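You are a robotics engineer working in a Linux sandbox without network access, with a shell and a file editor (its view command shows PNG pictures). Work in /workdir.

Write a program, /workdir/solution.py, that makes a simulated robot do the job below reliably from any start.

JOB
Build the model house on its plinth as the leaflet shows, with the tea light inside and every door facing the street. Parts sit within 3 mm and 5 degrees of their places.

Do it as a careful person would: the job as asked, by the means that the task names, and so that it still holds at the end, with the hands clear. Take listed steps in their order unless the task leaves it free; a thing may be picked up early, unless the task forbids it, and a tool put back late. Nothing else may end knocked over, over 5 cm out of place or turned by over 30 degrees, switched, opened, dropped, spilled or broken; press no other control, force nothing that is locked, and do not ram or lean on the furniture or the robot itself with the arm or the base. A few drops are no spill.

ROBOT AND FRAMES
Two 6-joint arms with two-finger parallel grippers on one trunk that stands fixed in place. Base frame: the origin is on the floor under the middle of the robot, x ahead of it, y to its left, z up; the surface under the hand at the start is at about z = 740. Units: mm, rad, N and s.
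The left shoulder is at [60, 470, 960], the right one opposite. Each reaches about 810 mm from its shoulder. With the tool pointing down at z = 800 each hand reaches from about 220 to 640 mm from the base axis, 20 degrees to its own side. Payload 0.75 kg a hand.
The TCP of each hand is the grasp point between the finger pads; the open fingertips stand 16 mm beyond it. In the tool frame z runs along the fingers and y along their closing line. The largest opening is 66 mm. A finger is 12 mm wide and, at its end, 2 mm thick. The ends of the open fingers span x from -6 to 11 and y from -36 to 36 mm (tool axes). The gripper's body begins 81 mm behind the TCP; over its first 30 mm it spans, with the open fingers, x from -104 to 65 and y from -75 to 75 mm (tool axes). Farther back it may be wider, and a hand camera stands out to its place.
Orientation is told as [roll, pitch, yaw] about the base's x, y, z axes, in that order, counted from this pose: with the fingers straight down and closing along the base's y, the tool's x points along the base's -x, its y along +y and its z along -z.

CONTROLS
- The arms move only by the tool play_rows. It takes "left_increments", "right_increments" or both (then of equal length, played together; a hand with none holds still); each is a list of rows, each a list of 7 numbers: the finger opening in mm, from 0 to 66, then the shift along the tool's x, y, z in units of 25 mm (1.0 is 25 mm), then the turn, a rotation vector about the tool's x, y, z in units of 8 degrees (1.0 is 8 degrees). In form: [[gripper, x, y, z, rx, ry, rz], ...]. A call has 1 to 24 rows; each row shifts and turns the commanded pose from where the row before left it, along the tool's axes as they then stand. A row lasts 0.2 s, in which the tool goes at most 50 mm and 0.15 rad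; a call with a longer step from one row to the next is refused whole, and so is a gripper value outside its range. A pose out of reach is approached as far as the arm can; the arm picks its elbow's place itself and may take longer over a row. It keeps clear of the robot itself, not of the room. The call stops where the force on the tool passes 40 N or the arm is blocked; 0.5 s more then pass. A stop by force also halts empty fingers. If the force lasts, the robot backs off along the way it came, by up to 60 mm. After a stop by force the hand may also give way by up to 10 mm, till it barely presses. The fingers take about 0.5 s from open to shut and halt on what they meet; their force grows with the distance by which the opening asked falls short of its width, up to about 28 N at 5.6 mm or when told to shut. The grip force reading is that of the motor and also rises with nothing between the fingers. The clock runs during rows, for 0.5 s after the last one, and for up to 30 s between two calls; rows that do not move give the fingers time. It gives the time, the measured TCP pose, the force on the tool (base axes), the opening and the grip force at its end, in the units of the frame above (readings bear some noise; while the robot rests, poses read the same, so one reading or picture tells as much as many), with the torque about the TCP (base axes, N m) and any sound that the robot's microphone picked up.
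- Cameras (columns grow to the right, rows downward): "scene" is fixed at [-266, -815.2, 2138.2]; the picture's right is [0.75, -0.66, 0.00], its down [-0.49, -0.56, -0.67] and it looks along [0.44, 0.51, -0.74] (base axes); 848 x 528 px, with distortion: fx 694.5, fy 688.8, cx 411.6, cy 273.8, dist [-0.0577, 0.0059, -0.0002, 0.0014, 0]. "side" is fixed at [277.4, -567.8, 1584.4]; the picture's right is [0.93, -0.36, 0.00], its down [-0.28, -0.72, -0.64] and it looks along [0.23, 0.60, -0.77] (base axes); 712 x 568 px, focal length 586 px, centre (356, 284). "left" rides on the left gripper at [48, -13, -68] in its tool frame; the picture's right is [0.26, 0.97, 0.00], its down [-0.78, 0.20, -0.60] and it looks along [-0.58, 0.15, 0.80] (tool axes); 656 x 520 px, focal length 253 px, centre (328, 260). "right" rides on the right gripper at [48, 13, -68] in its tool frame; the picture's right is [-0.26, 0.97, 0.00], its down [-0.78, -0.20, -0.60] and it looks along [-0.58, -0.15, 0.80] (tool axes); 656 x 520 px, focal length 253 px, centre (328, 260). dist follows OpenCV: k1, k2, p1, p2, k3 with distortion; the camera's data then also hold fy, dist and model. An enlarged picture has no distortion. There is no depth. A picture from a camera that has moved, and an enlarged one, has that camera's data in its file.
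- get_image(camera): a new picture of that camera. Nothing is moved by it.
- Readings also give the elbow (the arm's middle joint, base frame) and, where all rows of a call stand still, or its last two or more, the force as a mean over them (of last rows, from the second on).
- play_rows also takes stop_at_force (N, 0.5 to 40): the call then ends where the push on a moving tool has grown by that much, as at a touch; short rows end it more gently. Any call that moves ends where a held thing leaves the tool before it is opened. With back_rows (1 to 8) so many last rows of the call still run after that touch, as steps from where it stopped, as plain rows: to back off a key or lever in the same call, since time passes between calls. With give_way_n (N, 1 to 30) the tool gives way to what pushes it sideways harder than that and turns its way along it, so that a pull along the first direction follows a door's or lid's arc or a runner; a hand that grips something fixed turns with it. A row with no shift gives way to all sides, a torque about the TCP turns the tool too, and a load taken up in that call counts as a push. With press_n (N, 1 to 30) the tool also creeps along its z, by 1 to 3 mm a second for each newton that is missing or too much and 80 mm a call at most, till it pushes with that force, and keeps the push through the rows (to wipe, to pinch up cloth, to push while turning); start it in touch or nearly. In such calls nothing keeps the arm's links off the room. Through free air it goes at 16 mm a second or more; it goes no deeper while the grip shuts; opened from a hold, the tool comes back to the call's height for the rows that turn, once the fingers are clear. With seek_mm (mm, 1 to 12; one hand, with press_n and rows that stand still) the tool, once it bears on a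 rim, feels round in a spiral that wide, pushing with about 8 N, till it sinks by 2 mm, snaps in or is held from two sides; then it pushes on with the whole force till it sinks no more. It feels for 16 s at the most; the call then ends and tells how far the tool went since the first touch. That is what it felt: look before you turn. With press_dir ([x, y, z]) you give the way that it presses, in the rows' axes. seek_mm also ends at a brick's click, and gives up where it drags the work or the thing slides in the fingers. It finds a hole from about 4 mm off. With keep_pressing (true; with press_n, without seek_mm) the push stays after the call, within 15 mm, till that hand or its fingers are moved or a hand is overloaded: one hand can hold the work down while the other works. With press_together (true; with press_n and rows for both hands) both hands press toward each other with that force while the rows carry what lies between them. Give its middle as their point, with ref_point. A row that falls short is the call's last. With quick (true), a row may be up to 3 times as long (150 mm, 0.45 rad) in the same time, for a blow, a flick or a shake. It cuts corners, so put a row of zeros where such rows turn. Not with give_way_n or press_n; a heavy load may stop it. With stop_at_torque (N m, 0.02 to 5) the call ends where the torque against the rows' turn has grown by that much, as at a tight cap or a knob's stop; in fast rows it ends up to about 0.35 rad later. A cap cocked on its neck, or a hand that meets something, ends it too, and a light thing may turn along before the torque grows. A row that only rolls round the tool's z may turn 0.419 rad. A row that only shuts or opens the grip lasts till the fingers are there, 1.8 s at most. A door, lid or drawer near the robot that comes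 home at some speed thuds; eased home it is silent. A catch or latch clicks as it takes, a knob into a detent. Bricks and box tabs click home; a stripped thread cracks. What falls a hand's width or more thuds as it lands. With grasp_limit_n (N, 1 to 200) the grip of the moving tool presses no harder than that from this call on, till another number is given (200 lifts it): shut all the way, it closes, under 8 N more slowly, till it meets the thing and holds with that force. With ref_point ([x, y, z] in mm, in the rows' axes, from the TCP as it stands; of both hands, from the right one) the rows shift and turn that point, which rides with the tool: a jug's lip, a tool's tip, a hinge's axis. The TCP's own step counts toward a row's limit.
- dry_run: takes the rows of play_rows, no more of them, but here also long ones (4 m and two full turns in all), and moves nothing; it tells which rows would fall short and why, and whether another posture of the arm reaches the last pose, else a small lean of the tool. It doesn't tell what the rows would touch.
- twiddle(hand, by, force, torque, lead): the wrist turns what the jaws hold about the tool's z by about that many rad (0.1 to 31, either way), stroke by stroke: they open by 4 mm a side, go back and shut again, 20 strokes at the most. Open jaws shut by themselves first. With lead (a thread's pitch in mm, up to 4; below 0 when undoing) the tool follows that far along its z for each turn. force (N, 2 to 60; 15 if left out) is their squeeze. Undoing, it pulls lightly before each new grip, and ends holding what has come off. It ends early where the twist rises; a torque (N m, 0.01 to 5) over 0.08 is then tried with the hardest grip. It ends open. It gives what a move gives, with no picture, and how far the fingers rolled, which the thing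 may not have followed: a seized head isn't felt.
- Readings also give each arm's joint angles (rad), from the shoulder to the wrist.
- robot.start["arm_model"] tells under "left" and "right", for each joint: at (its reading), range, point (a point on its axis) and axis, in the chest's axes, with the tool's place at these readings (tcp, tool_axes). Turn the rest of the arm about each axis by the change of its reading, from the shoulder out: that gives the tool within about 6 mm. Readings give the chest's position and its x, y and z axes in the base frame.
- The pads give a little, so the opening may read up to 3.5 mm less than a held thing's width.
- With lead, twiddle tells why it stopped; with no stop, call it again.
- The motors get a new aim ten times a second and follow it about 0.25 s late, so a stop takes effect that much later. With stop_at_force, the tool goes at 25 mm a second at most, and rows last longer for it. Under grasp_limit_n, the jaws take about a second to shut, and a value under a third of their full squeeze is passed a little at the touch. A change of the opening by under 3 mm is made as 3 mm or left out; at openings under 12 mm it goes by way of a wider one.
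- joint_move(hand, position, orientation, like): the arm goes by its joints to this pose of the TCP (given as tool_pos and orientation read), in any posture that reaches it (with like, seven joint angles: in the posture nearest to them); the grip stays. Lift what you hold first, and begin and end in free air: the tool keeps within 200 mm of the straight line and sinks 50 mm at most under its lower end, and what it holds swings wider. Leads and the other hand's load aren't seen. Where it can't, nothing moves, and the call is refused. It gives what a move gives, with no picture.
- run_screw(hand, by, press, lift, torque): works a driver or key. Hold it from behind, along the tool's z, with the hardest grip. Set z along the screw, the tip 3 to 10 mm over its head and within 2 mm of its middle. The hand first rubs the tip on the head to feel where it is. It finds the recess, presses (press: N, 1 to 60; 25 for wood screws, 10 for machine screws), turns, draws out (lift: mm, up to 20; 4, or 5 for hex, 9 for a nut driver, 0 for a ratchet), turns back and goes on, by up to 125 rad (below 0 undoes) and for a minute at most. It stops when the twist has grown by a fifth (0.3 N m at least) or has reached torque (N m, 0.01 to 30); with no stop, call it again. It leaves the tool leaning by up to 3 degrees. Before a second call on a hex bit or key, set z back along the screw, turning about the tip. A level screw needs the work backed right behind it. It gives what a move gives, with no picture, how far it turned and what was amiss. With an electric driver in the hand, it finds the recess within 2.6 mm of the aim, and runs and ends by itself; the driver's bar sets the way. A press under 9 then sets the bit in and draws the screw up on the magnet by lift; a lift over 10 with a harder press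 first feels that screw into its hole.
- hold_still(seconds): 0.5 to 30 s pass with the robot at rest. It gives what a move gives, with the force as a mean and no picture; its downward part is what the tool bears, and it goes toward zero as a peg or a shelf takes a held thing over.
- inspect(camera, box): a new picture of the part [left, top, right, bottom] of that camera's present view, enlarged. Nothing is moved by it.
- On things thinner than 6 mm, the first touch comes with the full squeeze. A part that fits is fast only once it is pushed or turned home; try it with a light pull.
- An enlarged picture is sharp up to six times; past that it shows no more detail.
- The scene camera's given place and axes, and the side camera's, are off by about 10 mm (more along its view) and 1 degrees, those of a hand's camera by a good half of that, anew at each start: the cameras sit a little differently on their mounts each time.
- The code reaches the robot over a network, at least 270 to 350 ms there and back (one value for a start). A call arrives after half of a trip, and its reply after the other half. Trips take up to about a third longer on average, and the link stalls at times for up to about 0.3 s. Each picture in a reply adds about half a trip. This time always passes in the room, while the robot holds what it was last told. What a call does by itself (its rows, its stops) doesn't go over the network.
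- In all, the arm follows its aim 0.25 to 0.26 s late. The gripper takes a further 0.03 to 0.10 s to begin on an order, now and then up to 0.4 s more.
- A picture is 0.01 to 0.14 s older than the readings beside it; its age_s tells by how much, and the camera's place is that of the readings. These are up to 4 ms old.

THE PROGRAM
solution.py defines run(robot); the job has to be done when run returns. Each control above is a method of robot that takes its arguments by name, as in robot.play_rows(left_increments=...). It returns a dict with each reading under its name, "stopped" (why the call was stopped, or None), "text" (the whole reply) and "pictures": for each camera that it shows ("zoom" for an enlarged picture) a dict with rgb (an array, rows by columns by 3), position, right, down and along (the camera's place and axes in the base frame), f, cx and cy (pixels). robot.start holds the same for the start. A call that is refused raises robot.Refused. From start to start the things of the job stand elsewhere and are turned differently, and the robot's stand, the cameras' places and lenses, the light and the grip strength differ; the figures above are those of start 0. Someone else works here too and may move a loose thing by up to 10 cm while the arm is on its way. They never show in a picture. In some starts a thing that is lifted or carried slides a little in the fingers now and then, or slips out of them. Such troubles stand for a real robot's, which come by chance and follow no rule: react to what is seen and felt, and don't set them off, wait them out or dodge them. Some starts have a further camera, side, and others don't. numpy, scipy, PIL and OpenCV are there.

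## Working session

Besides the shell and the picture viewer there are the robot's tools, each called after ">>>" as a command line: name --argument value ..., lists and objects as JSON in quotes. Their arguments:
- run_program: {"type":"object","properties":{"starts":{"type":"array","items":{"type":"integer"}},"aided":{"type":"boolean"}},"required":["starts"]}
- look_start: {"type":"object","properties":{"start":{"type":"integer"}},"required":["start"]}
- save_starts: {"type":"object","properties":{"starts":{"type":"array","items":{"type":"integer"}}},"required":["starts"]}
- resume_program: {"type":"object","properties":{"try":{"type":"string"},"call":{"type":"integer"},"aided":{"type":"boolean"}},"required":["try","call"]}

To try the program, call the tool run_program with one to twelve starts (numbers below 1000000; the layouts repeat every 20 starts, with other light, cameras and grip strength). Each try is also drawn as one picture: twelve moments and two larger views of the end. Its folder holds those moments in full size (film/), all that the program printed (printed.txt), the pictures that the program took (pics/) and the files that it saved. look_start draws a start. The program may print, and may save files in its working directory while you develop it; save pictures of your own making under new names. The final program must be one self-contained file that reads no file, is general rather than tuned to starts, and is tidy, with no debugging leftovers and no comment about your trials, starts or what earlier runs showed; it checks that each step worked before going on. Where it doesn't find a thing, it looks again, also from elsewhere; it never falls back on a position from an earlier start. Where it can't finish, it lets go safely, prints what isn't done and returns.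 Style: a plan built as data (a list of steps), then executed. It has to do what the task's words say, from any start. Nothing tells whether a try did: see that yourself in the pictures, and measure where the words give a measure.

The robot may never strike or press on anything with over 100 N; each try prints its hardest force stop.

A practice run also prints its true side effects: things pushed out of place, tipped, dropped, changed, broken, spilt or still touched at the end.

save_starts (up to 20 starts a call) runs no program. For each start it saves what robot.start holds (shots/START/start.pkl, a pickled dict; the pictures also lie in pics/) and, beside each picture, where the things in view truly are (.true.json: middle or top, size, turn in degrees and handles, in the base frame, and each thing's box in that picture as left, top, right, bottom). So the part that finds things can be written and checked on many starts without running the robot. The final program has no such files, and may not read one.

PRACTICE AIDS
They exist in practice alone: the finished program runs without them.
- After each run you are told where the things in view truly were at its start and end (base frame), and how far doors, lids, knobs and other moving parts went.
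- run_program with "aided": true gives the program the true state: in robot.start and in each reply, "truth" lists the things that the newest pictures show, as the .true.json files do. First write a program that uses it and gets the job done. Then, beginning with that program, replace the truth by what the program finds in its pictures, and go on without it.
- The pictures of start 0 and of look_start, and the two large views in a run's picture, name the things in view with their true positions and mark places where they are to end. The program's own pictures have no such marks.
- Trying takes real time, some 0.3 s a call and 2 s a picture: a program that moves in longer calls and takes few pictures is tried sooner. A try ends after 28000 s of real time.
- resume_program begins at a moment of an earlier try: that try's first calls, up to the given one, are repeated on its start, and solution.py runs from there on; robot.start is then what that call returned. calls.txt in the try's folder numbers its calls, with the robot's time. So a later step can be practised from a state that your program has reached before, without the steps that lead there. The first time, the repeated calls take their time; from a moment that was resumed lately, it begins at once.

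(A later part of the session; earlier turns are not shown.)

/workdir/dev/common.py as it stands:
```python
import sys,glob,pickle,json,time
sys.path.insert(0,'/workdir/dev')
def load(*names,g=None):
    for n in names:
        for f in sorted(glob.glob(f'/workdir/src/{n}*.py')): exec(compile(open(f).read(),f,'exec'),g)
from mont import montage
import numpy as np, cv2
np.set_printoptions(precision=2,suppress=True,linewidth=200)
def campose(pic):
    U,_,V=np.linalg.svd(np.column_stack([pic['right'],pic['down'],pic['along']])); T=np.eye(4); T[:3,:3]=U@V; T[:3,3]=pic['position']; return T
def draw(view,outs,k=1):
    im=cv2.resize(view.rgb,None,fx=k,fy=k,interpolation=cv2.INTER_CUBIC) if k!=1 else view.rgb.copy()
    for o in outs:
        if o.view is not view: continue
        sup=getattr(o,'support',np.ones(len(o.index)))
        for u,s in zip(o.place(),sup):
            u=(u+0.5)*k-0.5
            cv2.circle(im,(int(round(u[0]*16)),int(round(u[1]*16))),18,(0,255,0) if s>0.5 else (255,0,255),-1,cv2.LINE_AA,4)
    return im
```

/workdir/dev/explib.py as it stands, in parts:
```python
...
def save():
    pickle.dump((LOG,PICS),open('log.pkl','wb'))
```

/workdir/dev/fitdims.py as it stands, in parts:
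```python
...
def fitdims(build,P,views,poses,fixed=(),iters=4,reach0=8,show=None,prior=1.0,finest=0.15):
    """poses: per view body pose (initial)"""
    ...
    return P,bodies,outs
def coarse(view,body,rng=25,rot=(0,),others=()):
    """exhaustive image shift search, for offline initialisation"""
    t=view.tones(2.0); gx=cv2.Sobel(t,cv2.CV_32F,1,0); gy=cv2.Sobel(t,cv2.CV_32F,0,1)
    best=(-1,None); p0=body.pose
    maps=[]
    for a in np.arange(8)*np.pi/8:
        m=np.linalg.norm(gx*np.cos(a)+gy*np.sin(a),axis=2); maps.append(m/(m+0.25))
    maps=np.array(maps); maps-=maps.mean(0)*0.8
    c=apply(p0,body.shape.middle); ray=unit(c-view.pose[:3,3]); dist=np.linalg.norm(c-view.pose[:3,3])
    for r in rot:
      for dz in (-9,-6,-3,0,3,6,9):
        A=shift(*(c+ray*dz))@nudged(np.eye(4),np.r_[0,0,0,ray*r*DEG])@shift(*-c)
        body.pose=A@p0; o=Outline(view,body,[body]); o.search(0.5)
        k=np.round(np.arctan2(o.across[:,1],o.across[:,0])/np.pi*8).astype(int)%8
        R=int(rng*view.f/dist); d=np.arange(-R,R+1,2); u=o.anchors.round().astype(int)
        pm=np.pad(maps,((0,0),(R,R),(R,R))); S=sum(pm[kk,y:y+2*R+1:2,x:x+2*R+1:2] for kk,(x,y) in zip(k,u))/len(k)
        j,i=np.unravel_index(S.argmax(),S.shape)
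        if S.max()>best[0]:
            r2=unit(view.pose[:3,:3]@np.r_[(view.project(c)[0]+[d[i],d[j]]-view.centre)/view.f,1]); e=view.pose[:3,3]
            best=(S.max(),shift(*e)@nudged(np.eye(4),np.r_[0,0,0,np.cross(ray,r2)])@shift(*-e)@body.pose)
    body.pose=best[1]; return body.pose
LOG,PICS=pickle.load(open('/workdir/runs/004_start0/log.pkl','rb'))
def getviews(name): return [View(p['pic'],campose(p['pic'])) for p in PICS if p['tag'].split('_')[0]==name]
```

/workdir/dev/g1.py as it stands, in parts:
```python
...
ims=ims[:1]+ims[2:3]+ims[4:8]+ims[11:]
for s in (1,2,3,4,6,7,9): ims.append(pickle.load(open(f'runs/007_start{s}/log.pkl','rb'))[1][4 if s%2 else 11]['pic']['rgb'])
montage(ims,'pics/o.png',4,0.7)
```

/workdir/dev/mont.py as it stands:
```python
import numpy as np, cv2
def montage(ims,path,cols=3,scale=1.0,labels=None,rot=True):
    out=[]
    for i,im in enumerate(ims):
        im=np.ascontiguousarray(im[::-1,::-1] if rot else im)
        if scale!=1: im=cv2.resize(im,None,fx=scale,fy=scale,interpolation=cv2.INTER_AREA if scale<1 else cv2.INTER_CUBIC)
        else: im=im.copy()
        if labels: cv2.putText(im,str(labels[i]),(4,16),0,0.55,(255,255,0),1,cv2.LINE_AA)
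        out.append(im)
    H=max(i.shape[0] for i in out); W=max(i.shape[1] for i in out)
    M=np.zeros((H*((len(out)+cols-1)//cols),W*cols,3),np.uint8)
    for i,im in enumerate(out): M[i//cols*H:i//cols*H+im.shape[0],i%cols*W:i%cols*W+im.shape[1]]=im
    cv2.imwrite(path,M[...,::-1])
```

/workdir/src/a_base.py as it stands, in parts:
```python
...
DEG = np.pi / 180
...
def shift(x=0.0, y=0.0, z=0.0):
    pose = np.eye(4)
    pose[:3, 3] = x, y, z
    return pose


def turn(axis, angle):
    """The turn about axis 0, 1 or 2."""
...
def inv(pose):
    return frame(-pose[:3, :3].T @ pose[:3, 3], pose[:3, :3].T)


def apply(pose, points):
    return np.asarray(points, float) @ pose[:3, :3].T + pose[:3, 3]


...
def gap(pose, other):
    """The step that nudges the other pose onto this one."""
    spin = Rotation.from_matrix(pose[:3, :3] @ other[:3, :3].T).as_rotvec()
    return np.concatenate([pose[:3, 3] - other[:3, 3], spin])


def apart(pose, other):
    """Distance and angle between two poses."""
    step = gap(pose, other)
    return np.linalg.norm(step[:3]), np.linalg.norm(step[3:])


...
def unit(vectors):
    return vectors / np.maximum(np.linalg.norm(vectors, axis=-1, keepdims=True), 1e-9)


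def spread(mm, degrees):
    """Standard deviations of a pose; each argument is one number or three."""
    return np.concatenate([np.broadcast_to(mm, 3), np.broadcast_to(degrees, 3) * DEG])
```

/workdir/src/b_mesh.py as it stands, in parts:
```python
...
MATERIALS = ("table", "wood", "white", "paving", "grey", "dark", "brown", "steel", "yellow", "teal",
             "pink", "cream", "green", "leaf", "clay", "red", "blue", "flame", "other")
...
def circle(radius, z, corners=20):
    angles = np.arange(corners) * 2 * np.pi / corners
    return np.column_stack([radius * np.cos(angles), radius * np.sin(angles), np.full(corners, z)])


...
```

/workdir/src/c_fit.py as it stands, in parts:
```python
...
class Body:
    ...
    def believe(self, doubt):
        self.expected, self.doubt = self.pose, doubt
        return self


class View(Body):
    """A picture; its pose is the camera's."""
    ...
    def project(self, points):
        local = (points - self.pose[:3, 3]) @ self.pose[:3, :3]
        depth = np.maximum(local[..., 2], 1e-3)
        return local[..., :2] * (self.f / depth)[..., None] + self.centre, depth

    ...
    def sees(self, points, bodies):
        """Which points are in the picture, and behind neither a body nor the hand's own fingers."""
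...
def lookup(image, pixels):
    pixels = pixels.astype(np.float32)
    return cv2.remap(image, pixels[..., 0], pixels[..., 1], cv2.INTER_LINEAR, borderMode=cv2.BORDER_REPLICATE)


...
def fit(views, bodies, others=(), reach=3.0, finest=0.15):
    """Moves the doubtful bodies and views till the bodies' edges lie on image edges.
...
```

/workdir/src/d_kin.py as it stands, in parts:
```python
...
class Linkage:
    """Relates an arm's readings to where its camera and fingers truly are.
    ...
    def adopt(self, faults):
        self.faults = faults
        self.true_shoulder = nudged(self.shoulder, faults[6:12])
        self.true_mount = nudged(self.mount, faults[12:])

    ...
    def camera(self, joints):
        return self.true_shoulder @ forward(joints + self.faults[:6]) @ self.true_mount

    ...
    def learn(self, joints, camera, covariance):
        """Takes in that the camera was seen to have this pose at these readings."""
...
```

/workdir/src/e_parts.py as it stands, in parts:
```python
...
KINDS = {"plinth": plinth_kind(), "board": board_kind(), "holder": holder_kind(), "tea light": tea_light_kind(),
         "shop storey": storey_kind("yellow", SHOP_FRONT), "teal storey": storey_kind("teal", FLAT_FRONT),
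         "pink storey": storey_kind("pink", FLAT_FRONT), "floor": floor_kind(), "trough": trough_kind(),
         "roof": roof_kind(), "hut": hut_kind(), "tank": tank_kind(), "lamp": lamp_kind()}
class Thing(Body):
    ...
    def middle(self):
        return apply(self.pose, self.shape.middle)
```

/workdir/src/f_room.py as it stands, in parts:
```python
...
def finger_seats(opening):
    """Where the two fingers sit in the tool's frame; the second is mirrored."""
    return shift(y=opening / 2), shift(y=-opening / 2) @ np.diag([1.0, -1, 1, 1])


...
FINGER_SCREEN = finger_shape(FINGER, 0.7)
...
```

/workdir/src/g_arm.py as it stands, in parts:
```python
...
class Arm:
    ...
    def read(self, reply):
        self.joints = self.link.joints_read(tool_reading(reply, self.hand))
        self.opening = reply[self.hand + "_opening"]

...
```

View /workdir/pics/o.png

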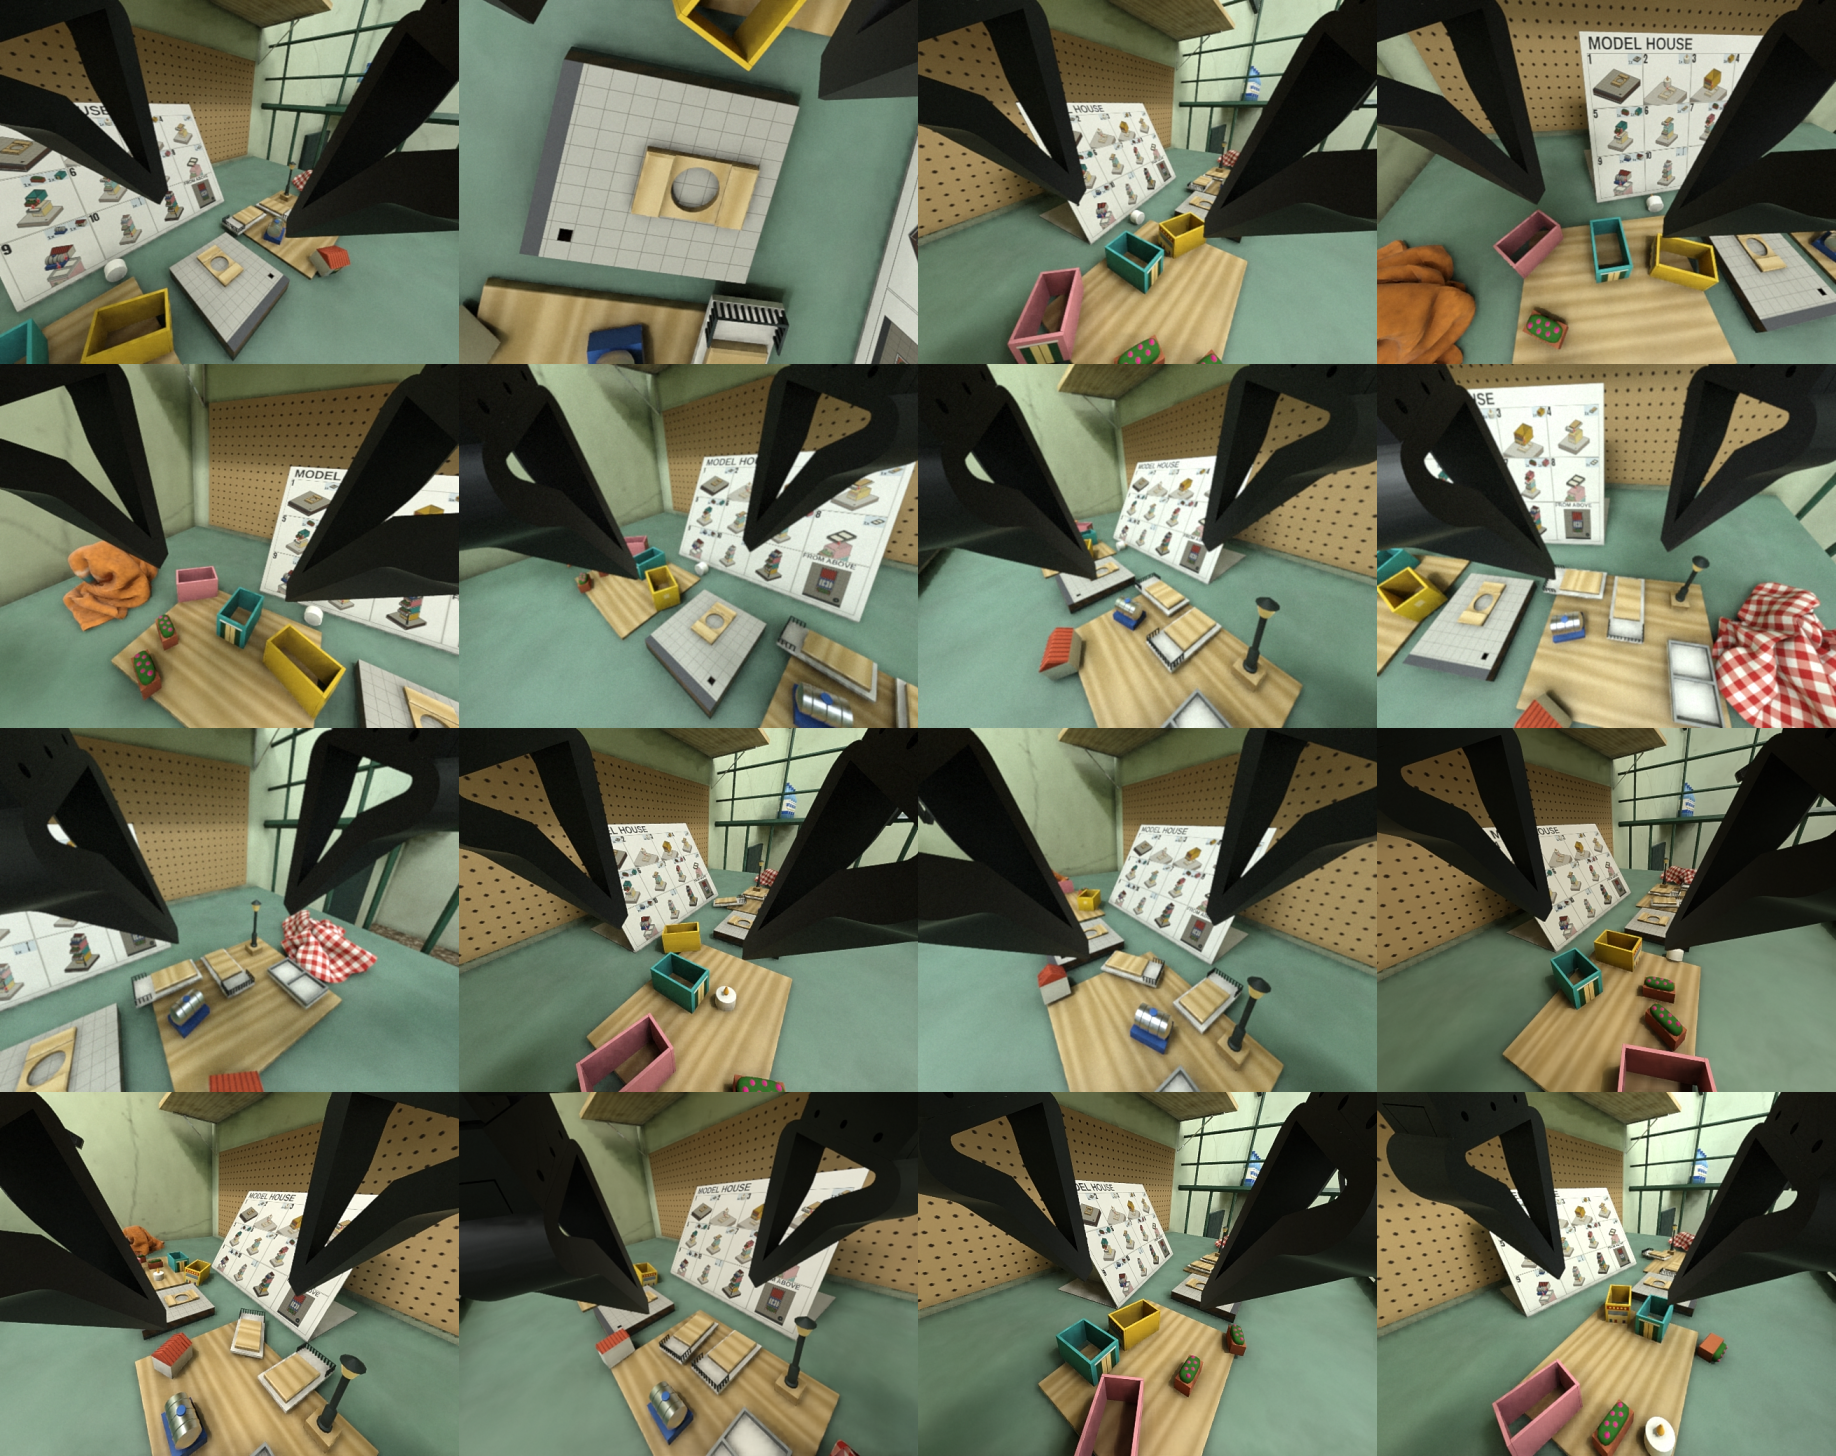

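```bash
cd /workdir; cat > dev/lab.py <<'E'
from common import *
load('a_','b_','c_','d_','e_','f_','g_',g=globals())
NAMES={'flower trough':'trough','balcony floor':'floor','roof terrace':'roof','stair hut':'hut','water tank':'tank','street lamp':'lamp','storey board':'board','balcony board':'board'}
def truth(s):
    T={}
    for f in sorted(glob.glob(f'/workdir/shots/{s%20}/pics/*.true.json')):
        for t in json.load(open(f))['things']: T[(t['name'],tuple(t['centre']))]=t
    out=[]
    for t in T.values():
        n=NAMES.get(t['name'],t['name'])
        if n not in KINDS: continue
        k=KINDS[n]; c=np.array(t['centre']); mid=k.shape.middle.copy()
        if n=='floor': mid[2]=11.75
        if n in('hut','tank','trough'): mid[2]=t['size'][2]/2
        if n=='board': c[2]=744
        th=Thing(n,shift(*c)@turn(2,(t['yaw']+90)*DEG)@shift(*-mid)); th.tilt=t.get('tilt',0); th.centre=c; out.append(th)
        if n=='lamp': h=Thing('holder',th.pose@shift(z=-2)); h.tilt=0; h.centre=h.middle; out.append(h)
    return out
def mkview(link,p):
    v=View(p['pic'],link.camera(p['joints']),screens=[(FINGER_SCREEN,link.tool_in_camera@s) for s in finger_seats(p['opening'])]); v.joints=p['joints']; v.h=p['h']; v.tag=p['tag']; return v
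E
cat > dev/l1.py <<'E'
from lab import *
src=open('dev/fitdims.py').read(); exec(src[src.index('def coarse'):src.index('LOG,PICS')])
PL=shift(548,-22,766); D={}
for s in range(10):
    st,P=pickle.load(open(f'runs/007_start{s}/log.pkl','rb')); views=[]; F={}
    for h in('left','right'):
        k=Linkage(st,h); sup=[]
        for p in [p for p in P if p['h']==h and p['tag']=='cal']+[p for p in P if p['h']==h and p['tag']=='find']:
            v=mkview(k,p); b=Thing('plinth',PL); coarse(v,b,rng=45 if len(k.sightings)<2 else 15,rot=(-5,-2.5,0,2.5,5) if len(k.sightings)<2 else (0,))
            b.believe(spread(20,10)); fit([v],[b],reach=3,finest=0.8); b.believe(spread(20,10)); o=fit([v],[b],reach=1.5)[0]; sup.append(o.support.mean())
            v.pose=PL@inv(b.pose)@v.pose; v.believe(spread(10,3)); fit([v],[Thing('plinth',PL)],reach=0.5)
            k.learn(v.joints,v.pose,v.covariance)
        print(s,h,np.array(sup),np.array([apart(c,k.camera(q))[0] for q,c,w in k.sightings]),np.sqrt(np.diag(v.covariance))[:3]); F[h]=k.faults
        views+=[mkview(k,p) for p in P if p['h']==h]
    things=truth(s)+[Thing('plinth',PL)]; things[-1].tilt=0
    for t in things:
        if t.tilt<5 and t.name!='plinth':
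            p0=t.pose; t.believe(spread(2,2)); o=fit(views,[t],[x for x in things if x is not t],reach=1.5,finest=0.3); t.believe(None); t.moved=gap(t.pose,p0)
    D[s]=dict(faults=F,things=[(t.name,t.pose,t.tilt,getattr(t,'moved',None)) for t in things])
pickle.dump(D,open('dev/lab.pkl','wb'))
import collections
M=collections.defaultdict(list)
for d in D.values():
    for n,p,t,m in d['things']:
        if m is not None: M[n].append(m)
for n,m in M.items(): m=np.array(m); print(n,len(m),m[:,:3].mean(0),m[:,:3].std(0),m[:,3:].std(0)/DEG)
E
time python3 dev/l1.py
```

```text
0 left [0.85 0.82 0.82 0.76] [0.42 0.14 0.26 0.77] [0.88 0.81 1.  ]
0 right [0.84 0.82 0.81 0.78] [0.08 0.34 0.17 0.64] [0.73 0.83 0.83]
1 left [0.85 0.82 0.83 0.79] [0.14 0.33 0.17 0.43] [0.79 0.77 0.93]
1 right [0.84 0.81 0.82 0.76] [0.33 0.04 0.25 0.43] [0.75 0.82 0.83]
2 left [0.85 0.82 0.82 0.76] [0.17 0.28 0.14 1.06] [0.83 0.79 0.97]
2 right [0.84 0.8  0.8  0.76] [0.09 0.31 0.36 0.88] [0.75 0.85 0.83]
3 left [0.85 0.82 0.83 0.77] [0.13 0.33 0.19 0.46] [0.81 0.75 0.95]
3 right [0.85 0.82 0.83 0.79] [0.22 0.08 0.28 0.63] [0.8  0.85 0.9 ]
4 left [0.35 0.83 0.25 0.27] [ 6.44  3.03  9.72 38.59] [1.01 1.12 2.15]
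4 right [0.85 0.82 0.84 0.79] [0.08 0.18 0.12 0.38] [0.75 0.84 0.81]
5 left [0.84 0.81 0.81 0.75] [0.07 0.4  0.18 0.61] [0.81 0.8  0.95]
5 right [0.83 0.78 0.78 0.7 ] [0.23 0.33 0.1  1.55] [0.79 0.87 0.96]
6 left [0.65 0.82 0.32 0.34] [ 3.38  4.35 17.98  9.45] [1.35 1.52 1.73]
6 right [0.84 0.81 0.82 0.76] [0.14 0.28 0.2  0.98] [0.81 0.91 0.96]
7 left [0.85 0.83 0.84 0.78] [0.06 0.08 0.09 0.24] [0.83 0.8  1.01]
7 right [0.84 0.81 0.81 0.76] [0.11 0.1  0.18 0.64] [0.77 0.81 0.87]
8 left [0.84 0.81 0.83 0.76] [0.45 0.13 0.38 1.15] [0.87 0.8  1.01]
8 right [0.85 0.83 0.84 0.79] [0.16 0.23 0.1  0.64] [0.73 0.82 0.8 ]
9 left [0.66 0.82 0.25 0.33] [ 3.98  3.36 12.48 15.88] [1.66 1.61 2.04]
9 right [0.85 0.83 0.84 0.8 ] [0.15 0.26 0.11 0.48] [0.68 0.76 0.81]
tea light 6 [0.48 0.25 1.16] [0.47 0.71 0.29] [0.33 0.38 0.11]
shop storey 7 [0.22 0.2  0.15] [0.28 0.11 0.1 ] [0.09 0.06 0.38]
teal storey 10 [ 0.16  0.23 -0.05] [0.45 0.29 0.5 ] [0.4  0.41 0.28]
pink storey 9 [0.14 0.39 0.12] [0.5  0.71 0.55] [0.74 0.43 0.34]
trough 17 [ 0.05 -0.22  0.88] [0.35 0.88 0.44] [1.15 0.89 0.69]
floor 19 [0.22 0.13 0.07] [0.37 0.39 0.53] [0.37 0.22 0.26]
roof 10 [ 0.04 -0.06  0.04] [0.37 0.42 0.44] [0.27 0.17 0.11]
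hut 6 [0.04 0.41 0.07] [0.14 0.1  0.72] [0.58 0.17 0.32]
tank 10 [ 0.28  0.1  -0.15] [0.17 0.4  0.3 ] [0.18 0.33 0.26]
lamp 10 [-0.    0.3  -0.02] [0.32 0.54 0.54] [0.07 0.13 0.53]
holder 10 [-0.05  0.24 -0.89] [0.43 0.48 0.67] [0.47 0.3  0.2 ]
board 16 [ 0.07  0.12 -0.39] [0.22 0.24 0.17] [0.09 0.15 0.21]
real	0m58.394s
user	0m53.681s
sys	0m4.781s
```

```bash
cd /workdir; cat > dev/l2.py <<'E'
from lab import *
D=pickle.load(open('dev/lab.pkl','rb')); rows=[]
def feats(rgb):
    l=np.log(rgb.astype(np.float32)+6); return np.stack([l[...,0]-l[...,1],l[...,2]-l[...,1],l.mean(-1)],-1)
for s,d in D.items():
    st,P=pickle.load(open(f'runs/007_start{s}/log.pkl','rb'))
    things=[Thing(n,p) for n,p,t,m in d['things']]; ok=[t<5 for n,p,t,m in d['things']]
    for h in('left','right'):
        if h=='left' and s in(4,6,9): continue
        k=Linkage(st,h); k.adopt(d['faults'][h]); S=[]; pav=[]
        for i,p in enumerate(p for p in P if p['h']==h):
            v=mkview(k,p); F=feats(cv2.GaussianBlur(v.rgb,(0,0),0.6)); s0=len(S)
            for t,o in zip(things,ok):
                if not o: continue
                X=apply(t.pose,t.shape.spots); N=t.shape.spot_normals@t.pose[:3,:3].T; e=v.pose[:3,3]-X
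                m=(unit(e)*N).sum(1)>0.25; m&=np.linalg.norm(e,axis=1)<420; m[m]=v.sees(X[m]+0.2*N[m],things)
                if m.sum()<3: continue
                u=v.project(X[m])[0]; f=lookup(F,u[None])[0]
                S.append(np.column_stack([f,t.shape.spot_materials[m],N[m,2],np.full(m.sum(),list(KINDS).index(t.name))]))
            X=np.array([[x,y,740.] for x in range(330,420,8) for y in range(-300,300,15)]); m=v.sees(X,things)
            if m.sum()>3: S.append(np.column_stack([lookup(F,v.project(X[m])[0][None])[0],np.tile([0,1,-1],(m.sum(),1))]))
            A=np.concatenate(S[s0:]); a=A[A[:,3]==3]; pav.append(np.median(a[:,2]) if len(a)>20 else np.nan)
        S=np.concatenate(S); ref=np.median(S[S[:,3]==3,:3],0); print(s,h[0],ref,np.array(pav)-ref[2])
        S[:,:3]-=ref; rows.append(np.column_stack([S,np.full(len(S),s)]))
S=np.concatenate(rows); np.save('dev/col.npy',S)
for i,m in enumerate(MATERIALS):
    a=S[S[:,3]==i,:3]
    if len(a): q=np.percentile(a,[16,50,84],axis=0); print(f'{m:7}',len(a),q[1],(q[2]-q[0])/2)
ims=[]
rng=np.random.default_rng(0)
for ax in ((0,1),(0,2),(1,2)):
    im=np.full((600,600,3),40,np.uint8); sel=np.concatenate([rng.permutation(np.flatnonzero(S[:,3]==i))[:1500] for i in range(len(MATERIALS))])
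    for r in S[rng.permutation(sel)]:
        med=np.median(S[S[:,3]==r[3],:3],0) if 0 else None
        col={'table':(90,140,110),'wood':(210,170,110),'white':(255,255,255),'paving':(170,170,170),'grey':(100,100,130),'dark':(0,0,0),'brown':(110,60,20),'steel':(150,200,255),'yellow':(255,230,0),'teal':(0,220,220),'pink':(255,150,190),'cream':(255,240,190),'green':(0,90,0),'leaf':(0,220,0),'clay':(200,90,40),'red':(255,0,0),'blue':(30,60,255),'flame':(255,140,0)}[MATERIALS[int(r[3])]]
        c=[300+130*(r[a]+(1 if a==2 else 0.5 if a==1 else 0)) for a in ax]; cv2.circle(im,(int(c[0]),int(600-c[1])),1,col,-1)
    ims.append(im)
montage(ims,'pics/o.png',3,1,rot=False,labels=['rg/bg','rg/L','bg/L'])
E
python3 dev/l2.py
```

```text
0 l [ 0.   -0.08  5.14] [ 0.03 -0.13  0.    0.04   nan -0.04  0.05]
0 r [ 0.01 -0.09  5.09] [-0.02 -0.1   0.08  0.05  0.14 -0.   -0.07]
1 l [ 0.   -0.08  5.15] [-0.01 -0.14  0.04 -0.01   nan  0.1   0.05]
1 r [ 0.02 -0.1   5.18] [-0.09 -0.11  0.08  0.06  0.01  0.06 -0.11]
2 l [ 0.02 -0.11  5.13] [-0.01 -0.14 -0.    0.14   nan  0.04  0.03]
2 r [-0.02 -0.07  5.24] [-0.02 -0.2   0.09  0.    0.03  0.05 -0.02]
3 l [ 0.03 -0.13  5.11] [ 0.04 -0.22 -0.    0.     nan  0.09  0.05]
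3 r [ 0.02 -0.11  5.25] [ 0.05 -0.15  0.02 -0.04  0.11  0.13  0.1 ]
4 r [ 0.01 -0.1   5.23] [-0.04 -0.1  -0.01  0.09  0.05  0.08 -0.01]
5 l [-0.01 -0.08  5.2 ] [-0.01 -0.06  0.01 -0.01   nan  0.03  0.08]
5 r [-0.03 -0.07  5.29] [-0.07 -0.07  0.08  0.01  0.06  0.06 -0.08]
6 r [ 0.02 -0.1   5.17] [ 0.02 -0.16 -0.02  0.1   0.    0.09 -0.03]
7 l [ 0.01 -0.1   5.17] [-0.   -0.16  0.01  0.02   nan  0.09  0.05]
7 r [ 0.03 -0.12  5.03] [-0.03 -0.06  0.08 -0.04  0.05  0.02  0.04]
8 l [ 0.04 -0.1   5.12] [ 0.   -0.2   0.02  0.01   nan  0.05  0.08]
8 r [ 0.01 -0.1   5.3 ] [ 0.01 -0.24  0.04  0.06 -0.02  0.02 -0.04]
9 r [ 0.06 -0.14  5.12] [-0.05 -0.08  0.07  0.01  0.02  0.1  -0.05]
table   8434 [-0.2  -0.06 -0.23] [0.01 0.01 0.06]
wood    81149 [ 0.13 -0.3  -0.23] [0.03 0.07 0.27]
white   23945 [ 0.   -0.   -0.09] [0.02 0.07 0.36]
paving  48633 [0. 0. 0.] [0.01 0.01 0.12]
grey    9027 [-0.02  0.04 -0.6 ] [0.02 0.05 0.29]
dark    4790 [-0.09 -0.09 -1.24] [0.11 0.09 0.37]
brown   10778 [ 0.03 -0.18 -1.58] [0.19 0.1  0.24]
steel   4840 [ 0.   -0.13 -0.52] [0.09 0.13 0.25]
yellow  19806 [ 0.21 -1.16 -0.86] [0.05 0.26 0.41]
teal    10677 [-0.75 -0.03 -1.1 ] [0.24 0.15 0.56]
pink    6980 [ 0.5   0.06 -0.73] [0.12 0.09 0.52]
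cream   1997 [ 0.11 -0.39 -0.33] [0.04 0.1  0.31]
green   1239 [-0.33 -0.43 -1.35] [0.27 0.17 0.38]
leaf    2353 [-0.42 -0.81 -1.01] [0.43 0.27 0.31]
clay    1729 [ 0.58 -0.39 -1.04] [0.13 0.11 0.41]
red     3912 [ 0.79 -0.32 -0.75] [0.08 0.06 0.24]
blue    3304 [-0.3   0.45 -1.05] [0.17 0.18 0.39]
flame   151 [ 0.25 -0.67 -0.35] [0.07 0.33 0.23]
```

View /workdir/pics/o.png

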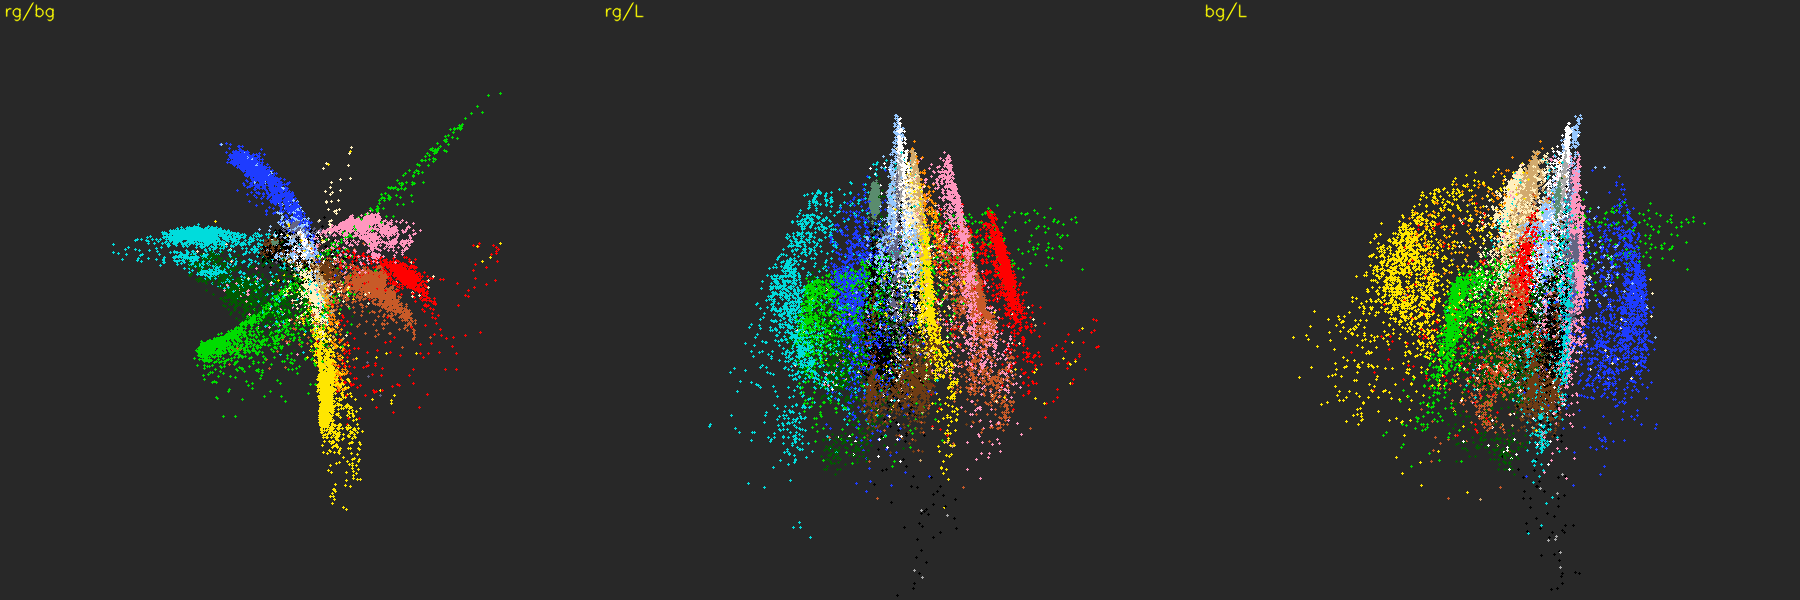

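```bash
cd /workdir; python3 - <<'E'
import numpy as np
exec(open('src/a_base.py').read()); exec(open('src/b_mesh.py').read())
S=np.load('dev/col.npy')
for i,m in enumerate(MATERIALS):
    a=S[S[:,3]==i,:3]
    if not len(a): continue
    w=np.ones(len(a))
    for it in range(20):
        mu=np.average(a,0,w); X=np.column_stack([np.ones(len(a)),a[:,2]-mu[2]]); B=np.linalg.solve(X.T*w@X,X.T*w@a[:,:2]); r=np.column_stack([a[:,:2]-X@B,a[:,2]-mu[2]])
        sg=np.sqrt(np.average(r**2,0,w)*w.mean()); w=7/(4+((r/sg)**2).sum(1))
    print(m,mu.round(2),B[1].round(2),sg.round(2))
E
```

```text
table [-0.2  -0.06 -0.23] [0.01 0.06] [0.01 0.01 0.05]
wood [ 0.13 -0.3  -0.22] [-0.07  0.2 ] [0.02 0.04 0.2 ]
white [ 0.01 -0.01 -0.04] [-0.02  0.12] [0.02 0.03 0.24]
paving [-0.    0.    0.01] [-0.01  0.07] [0.01 0.01 0.08]
grey [-0.02  0.05 -0.58] [ 0.03 -0.02] [0.02 0.04 0.21]
dark [-0.11 -0.09 -1.22] [0.03 0.06] [0.09 0.07 0.33]
brown [ 0.01 -0.19 -1.56] [-0.02  0.09] [0.15 0.08 0.22]
steel [ 0.01 -0.13 -0.49] [-0.05  0.21] [0.08 0.09 0.25]
yellow [ 0.21 -1.16 -0.83] [-0.11  0.26] [0.03 0.2  0.33]
teal [-0.75 -0.05 -1.06] [0.12 0.08] [0.18 0.1  0.46]
pink [ 0.5   0.06 -0.66] [-0.2   0.05] [0.06 0.07 0.4 ]
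cream [ 0.1  -0.4  -0.33] [0.02 0.17] [0.04 0.07 0.23]
green [-0.33 -0.44 -1.36] [0.27 0.14] [0.2  0.13 0.35]
leaf [-0.43 -0.75 -1.07] [0.55 0.63] [0.27 0.15 0.25]
clay [ 0.58 -0.4  -1.05] [-0.22  0.22] [0.09 0.06 0.31]
red [ 0.8  -0.31 -0.75] [-0.25  0.14] [0.05 0.05 0.18]
blue [-0.3   0.45 -1.06] [-0.07  0.08] [0.13 0.14 0.34]
flame [ 0.24 -0.71 -0.37] [-0.24  0.85] [0.03 0.2  0.21]
```

```bash
cd /workdir; ls; wc -l src/*.py dev/*.py
```

```text
dev
pics
runs
shots
show_truth.py
solution.py
src
start0
   76 src/a_base.py
  122 src/b_mesh.py
  164 src/c_fit.py
  107 src/d_kin.py
  180 src/e_parts.py
   67 src/f_room.py
  177 src/g_arm.py
   16 dev/a1.py
    3 dev/build.py
   17 dev/c1.py
    9 dev/c2.py
   17 dev/c3.py
   28 dev/c4.py
   17 dev/c5.py
   19 dev/common.py
   16 dev/e1.py
   20 dev/e2.py
   35 dev/e3.py
   27 dev/e4.py
   17 dev/e5.py
   72 dev/explib.py
   11 dev/f1.py
   15 dev/f2.py
   50 dev/fitdims.py
    6 dev/g1.py
   21 dev/g2.py
   10 dev/g3.py
   40 dev/g4.py
   20 dev/kin.py
   26 dev/l1.py
   38 dev/l2.py
   20 dev/lab.py
   13 dev/mont.py
   84 dev/shapes0.py
   11 dev/t1.py
   15 dev/t2.py
 1586 total
```

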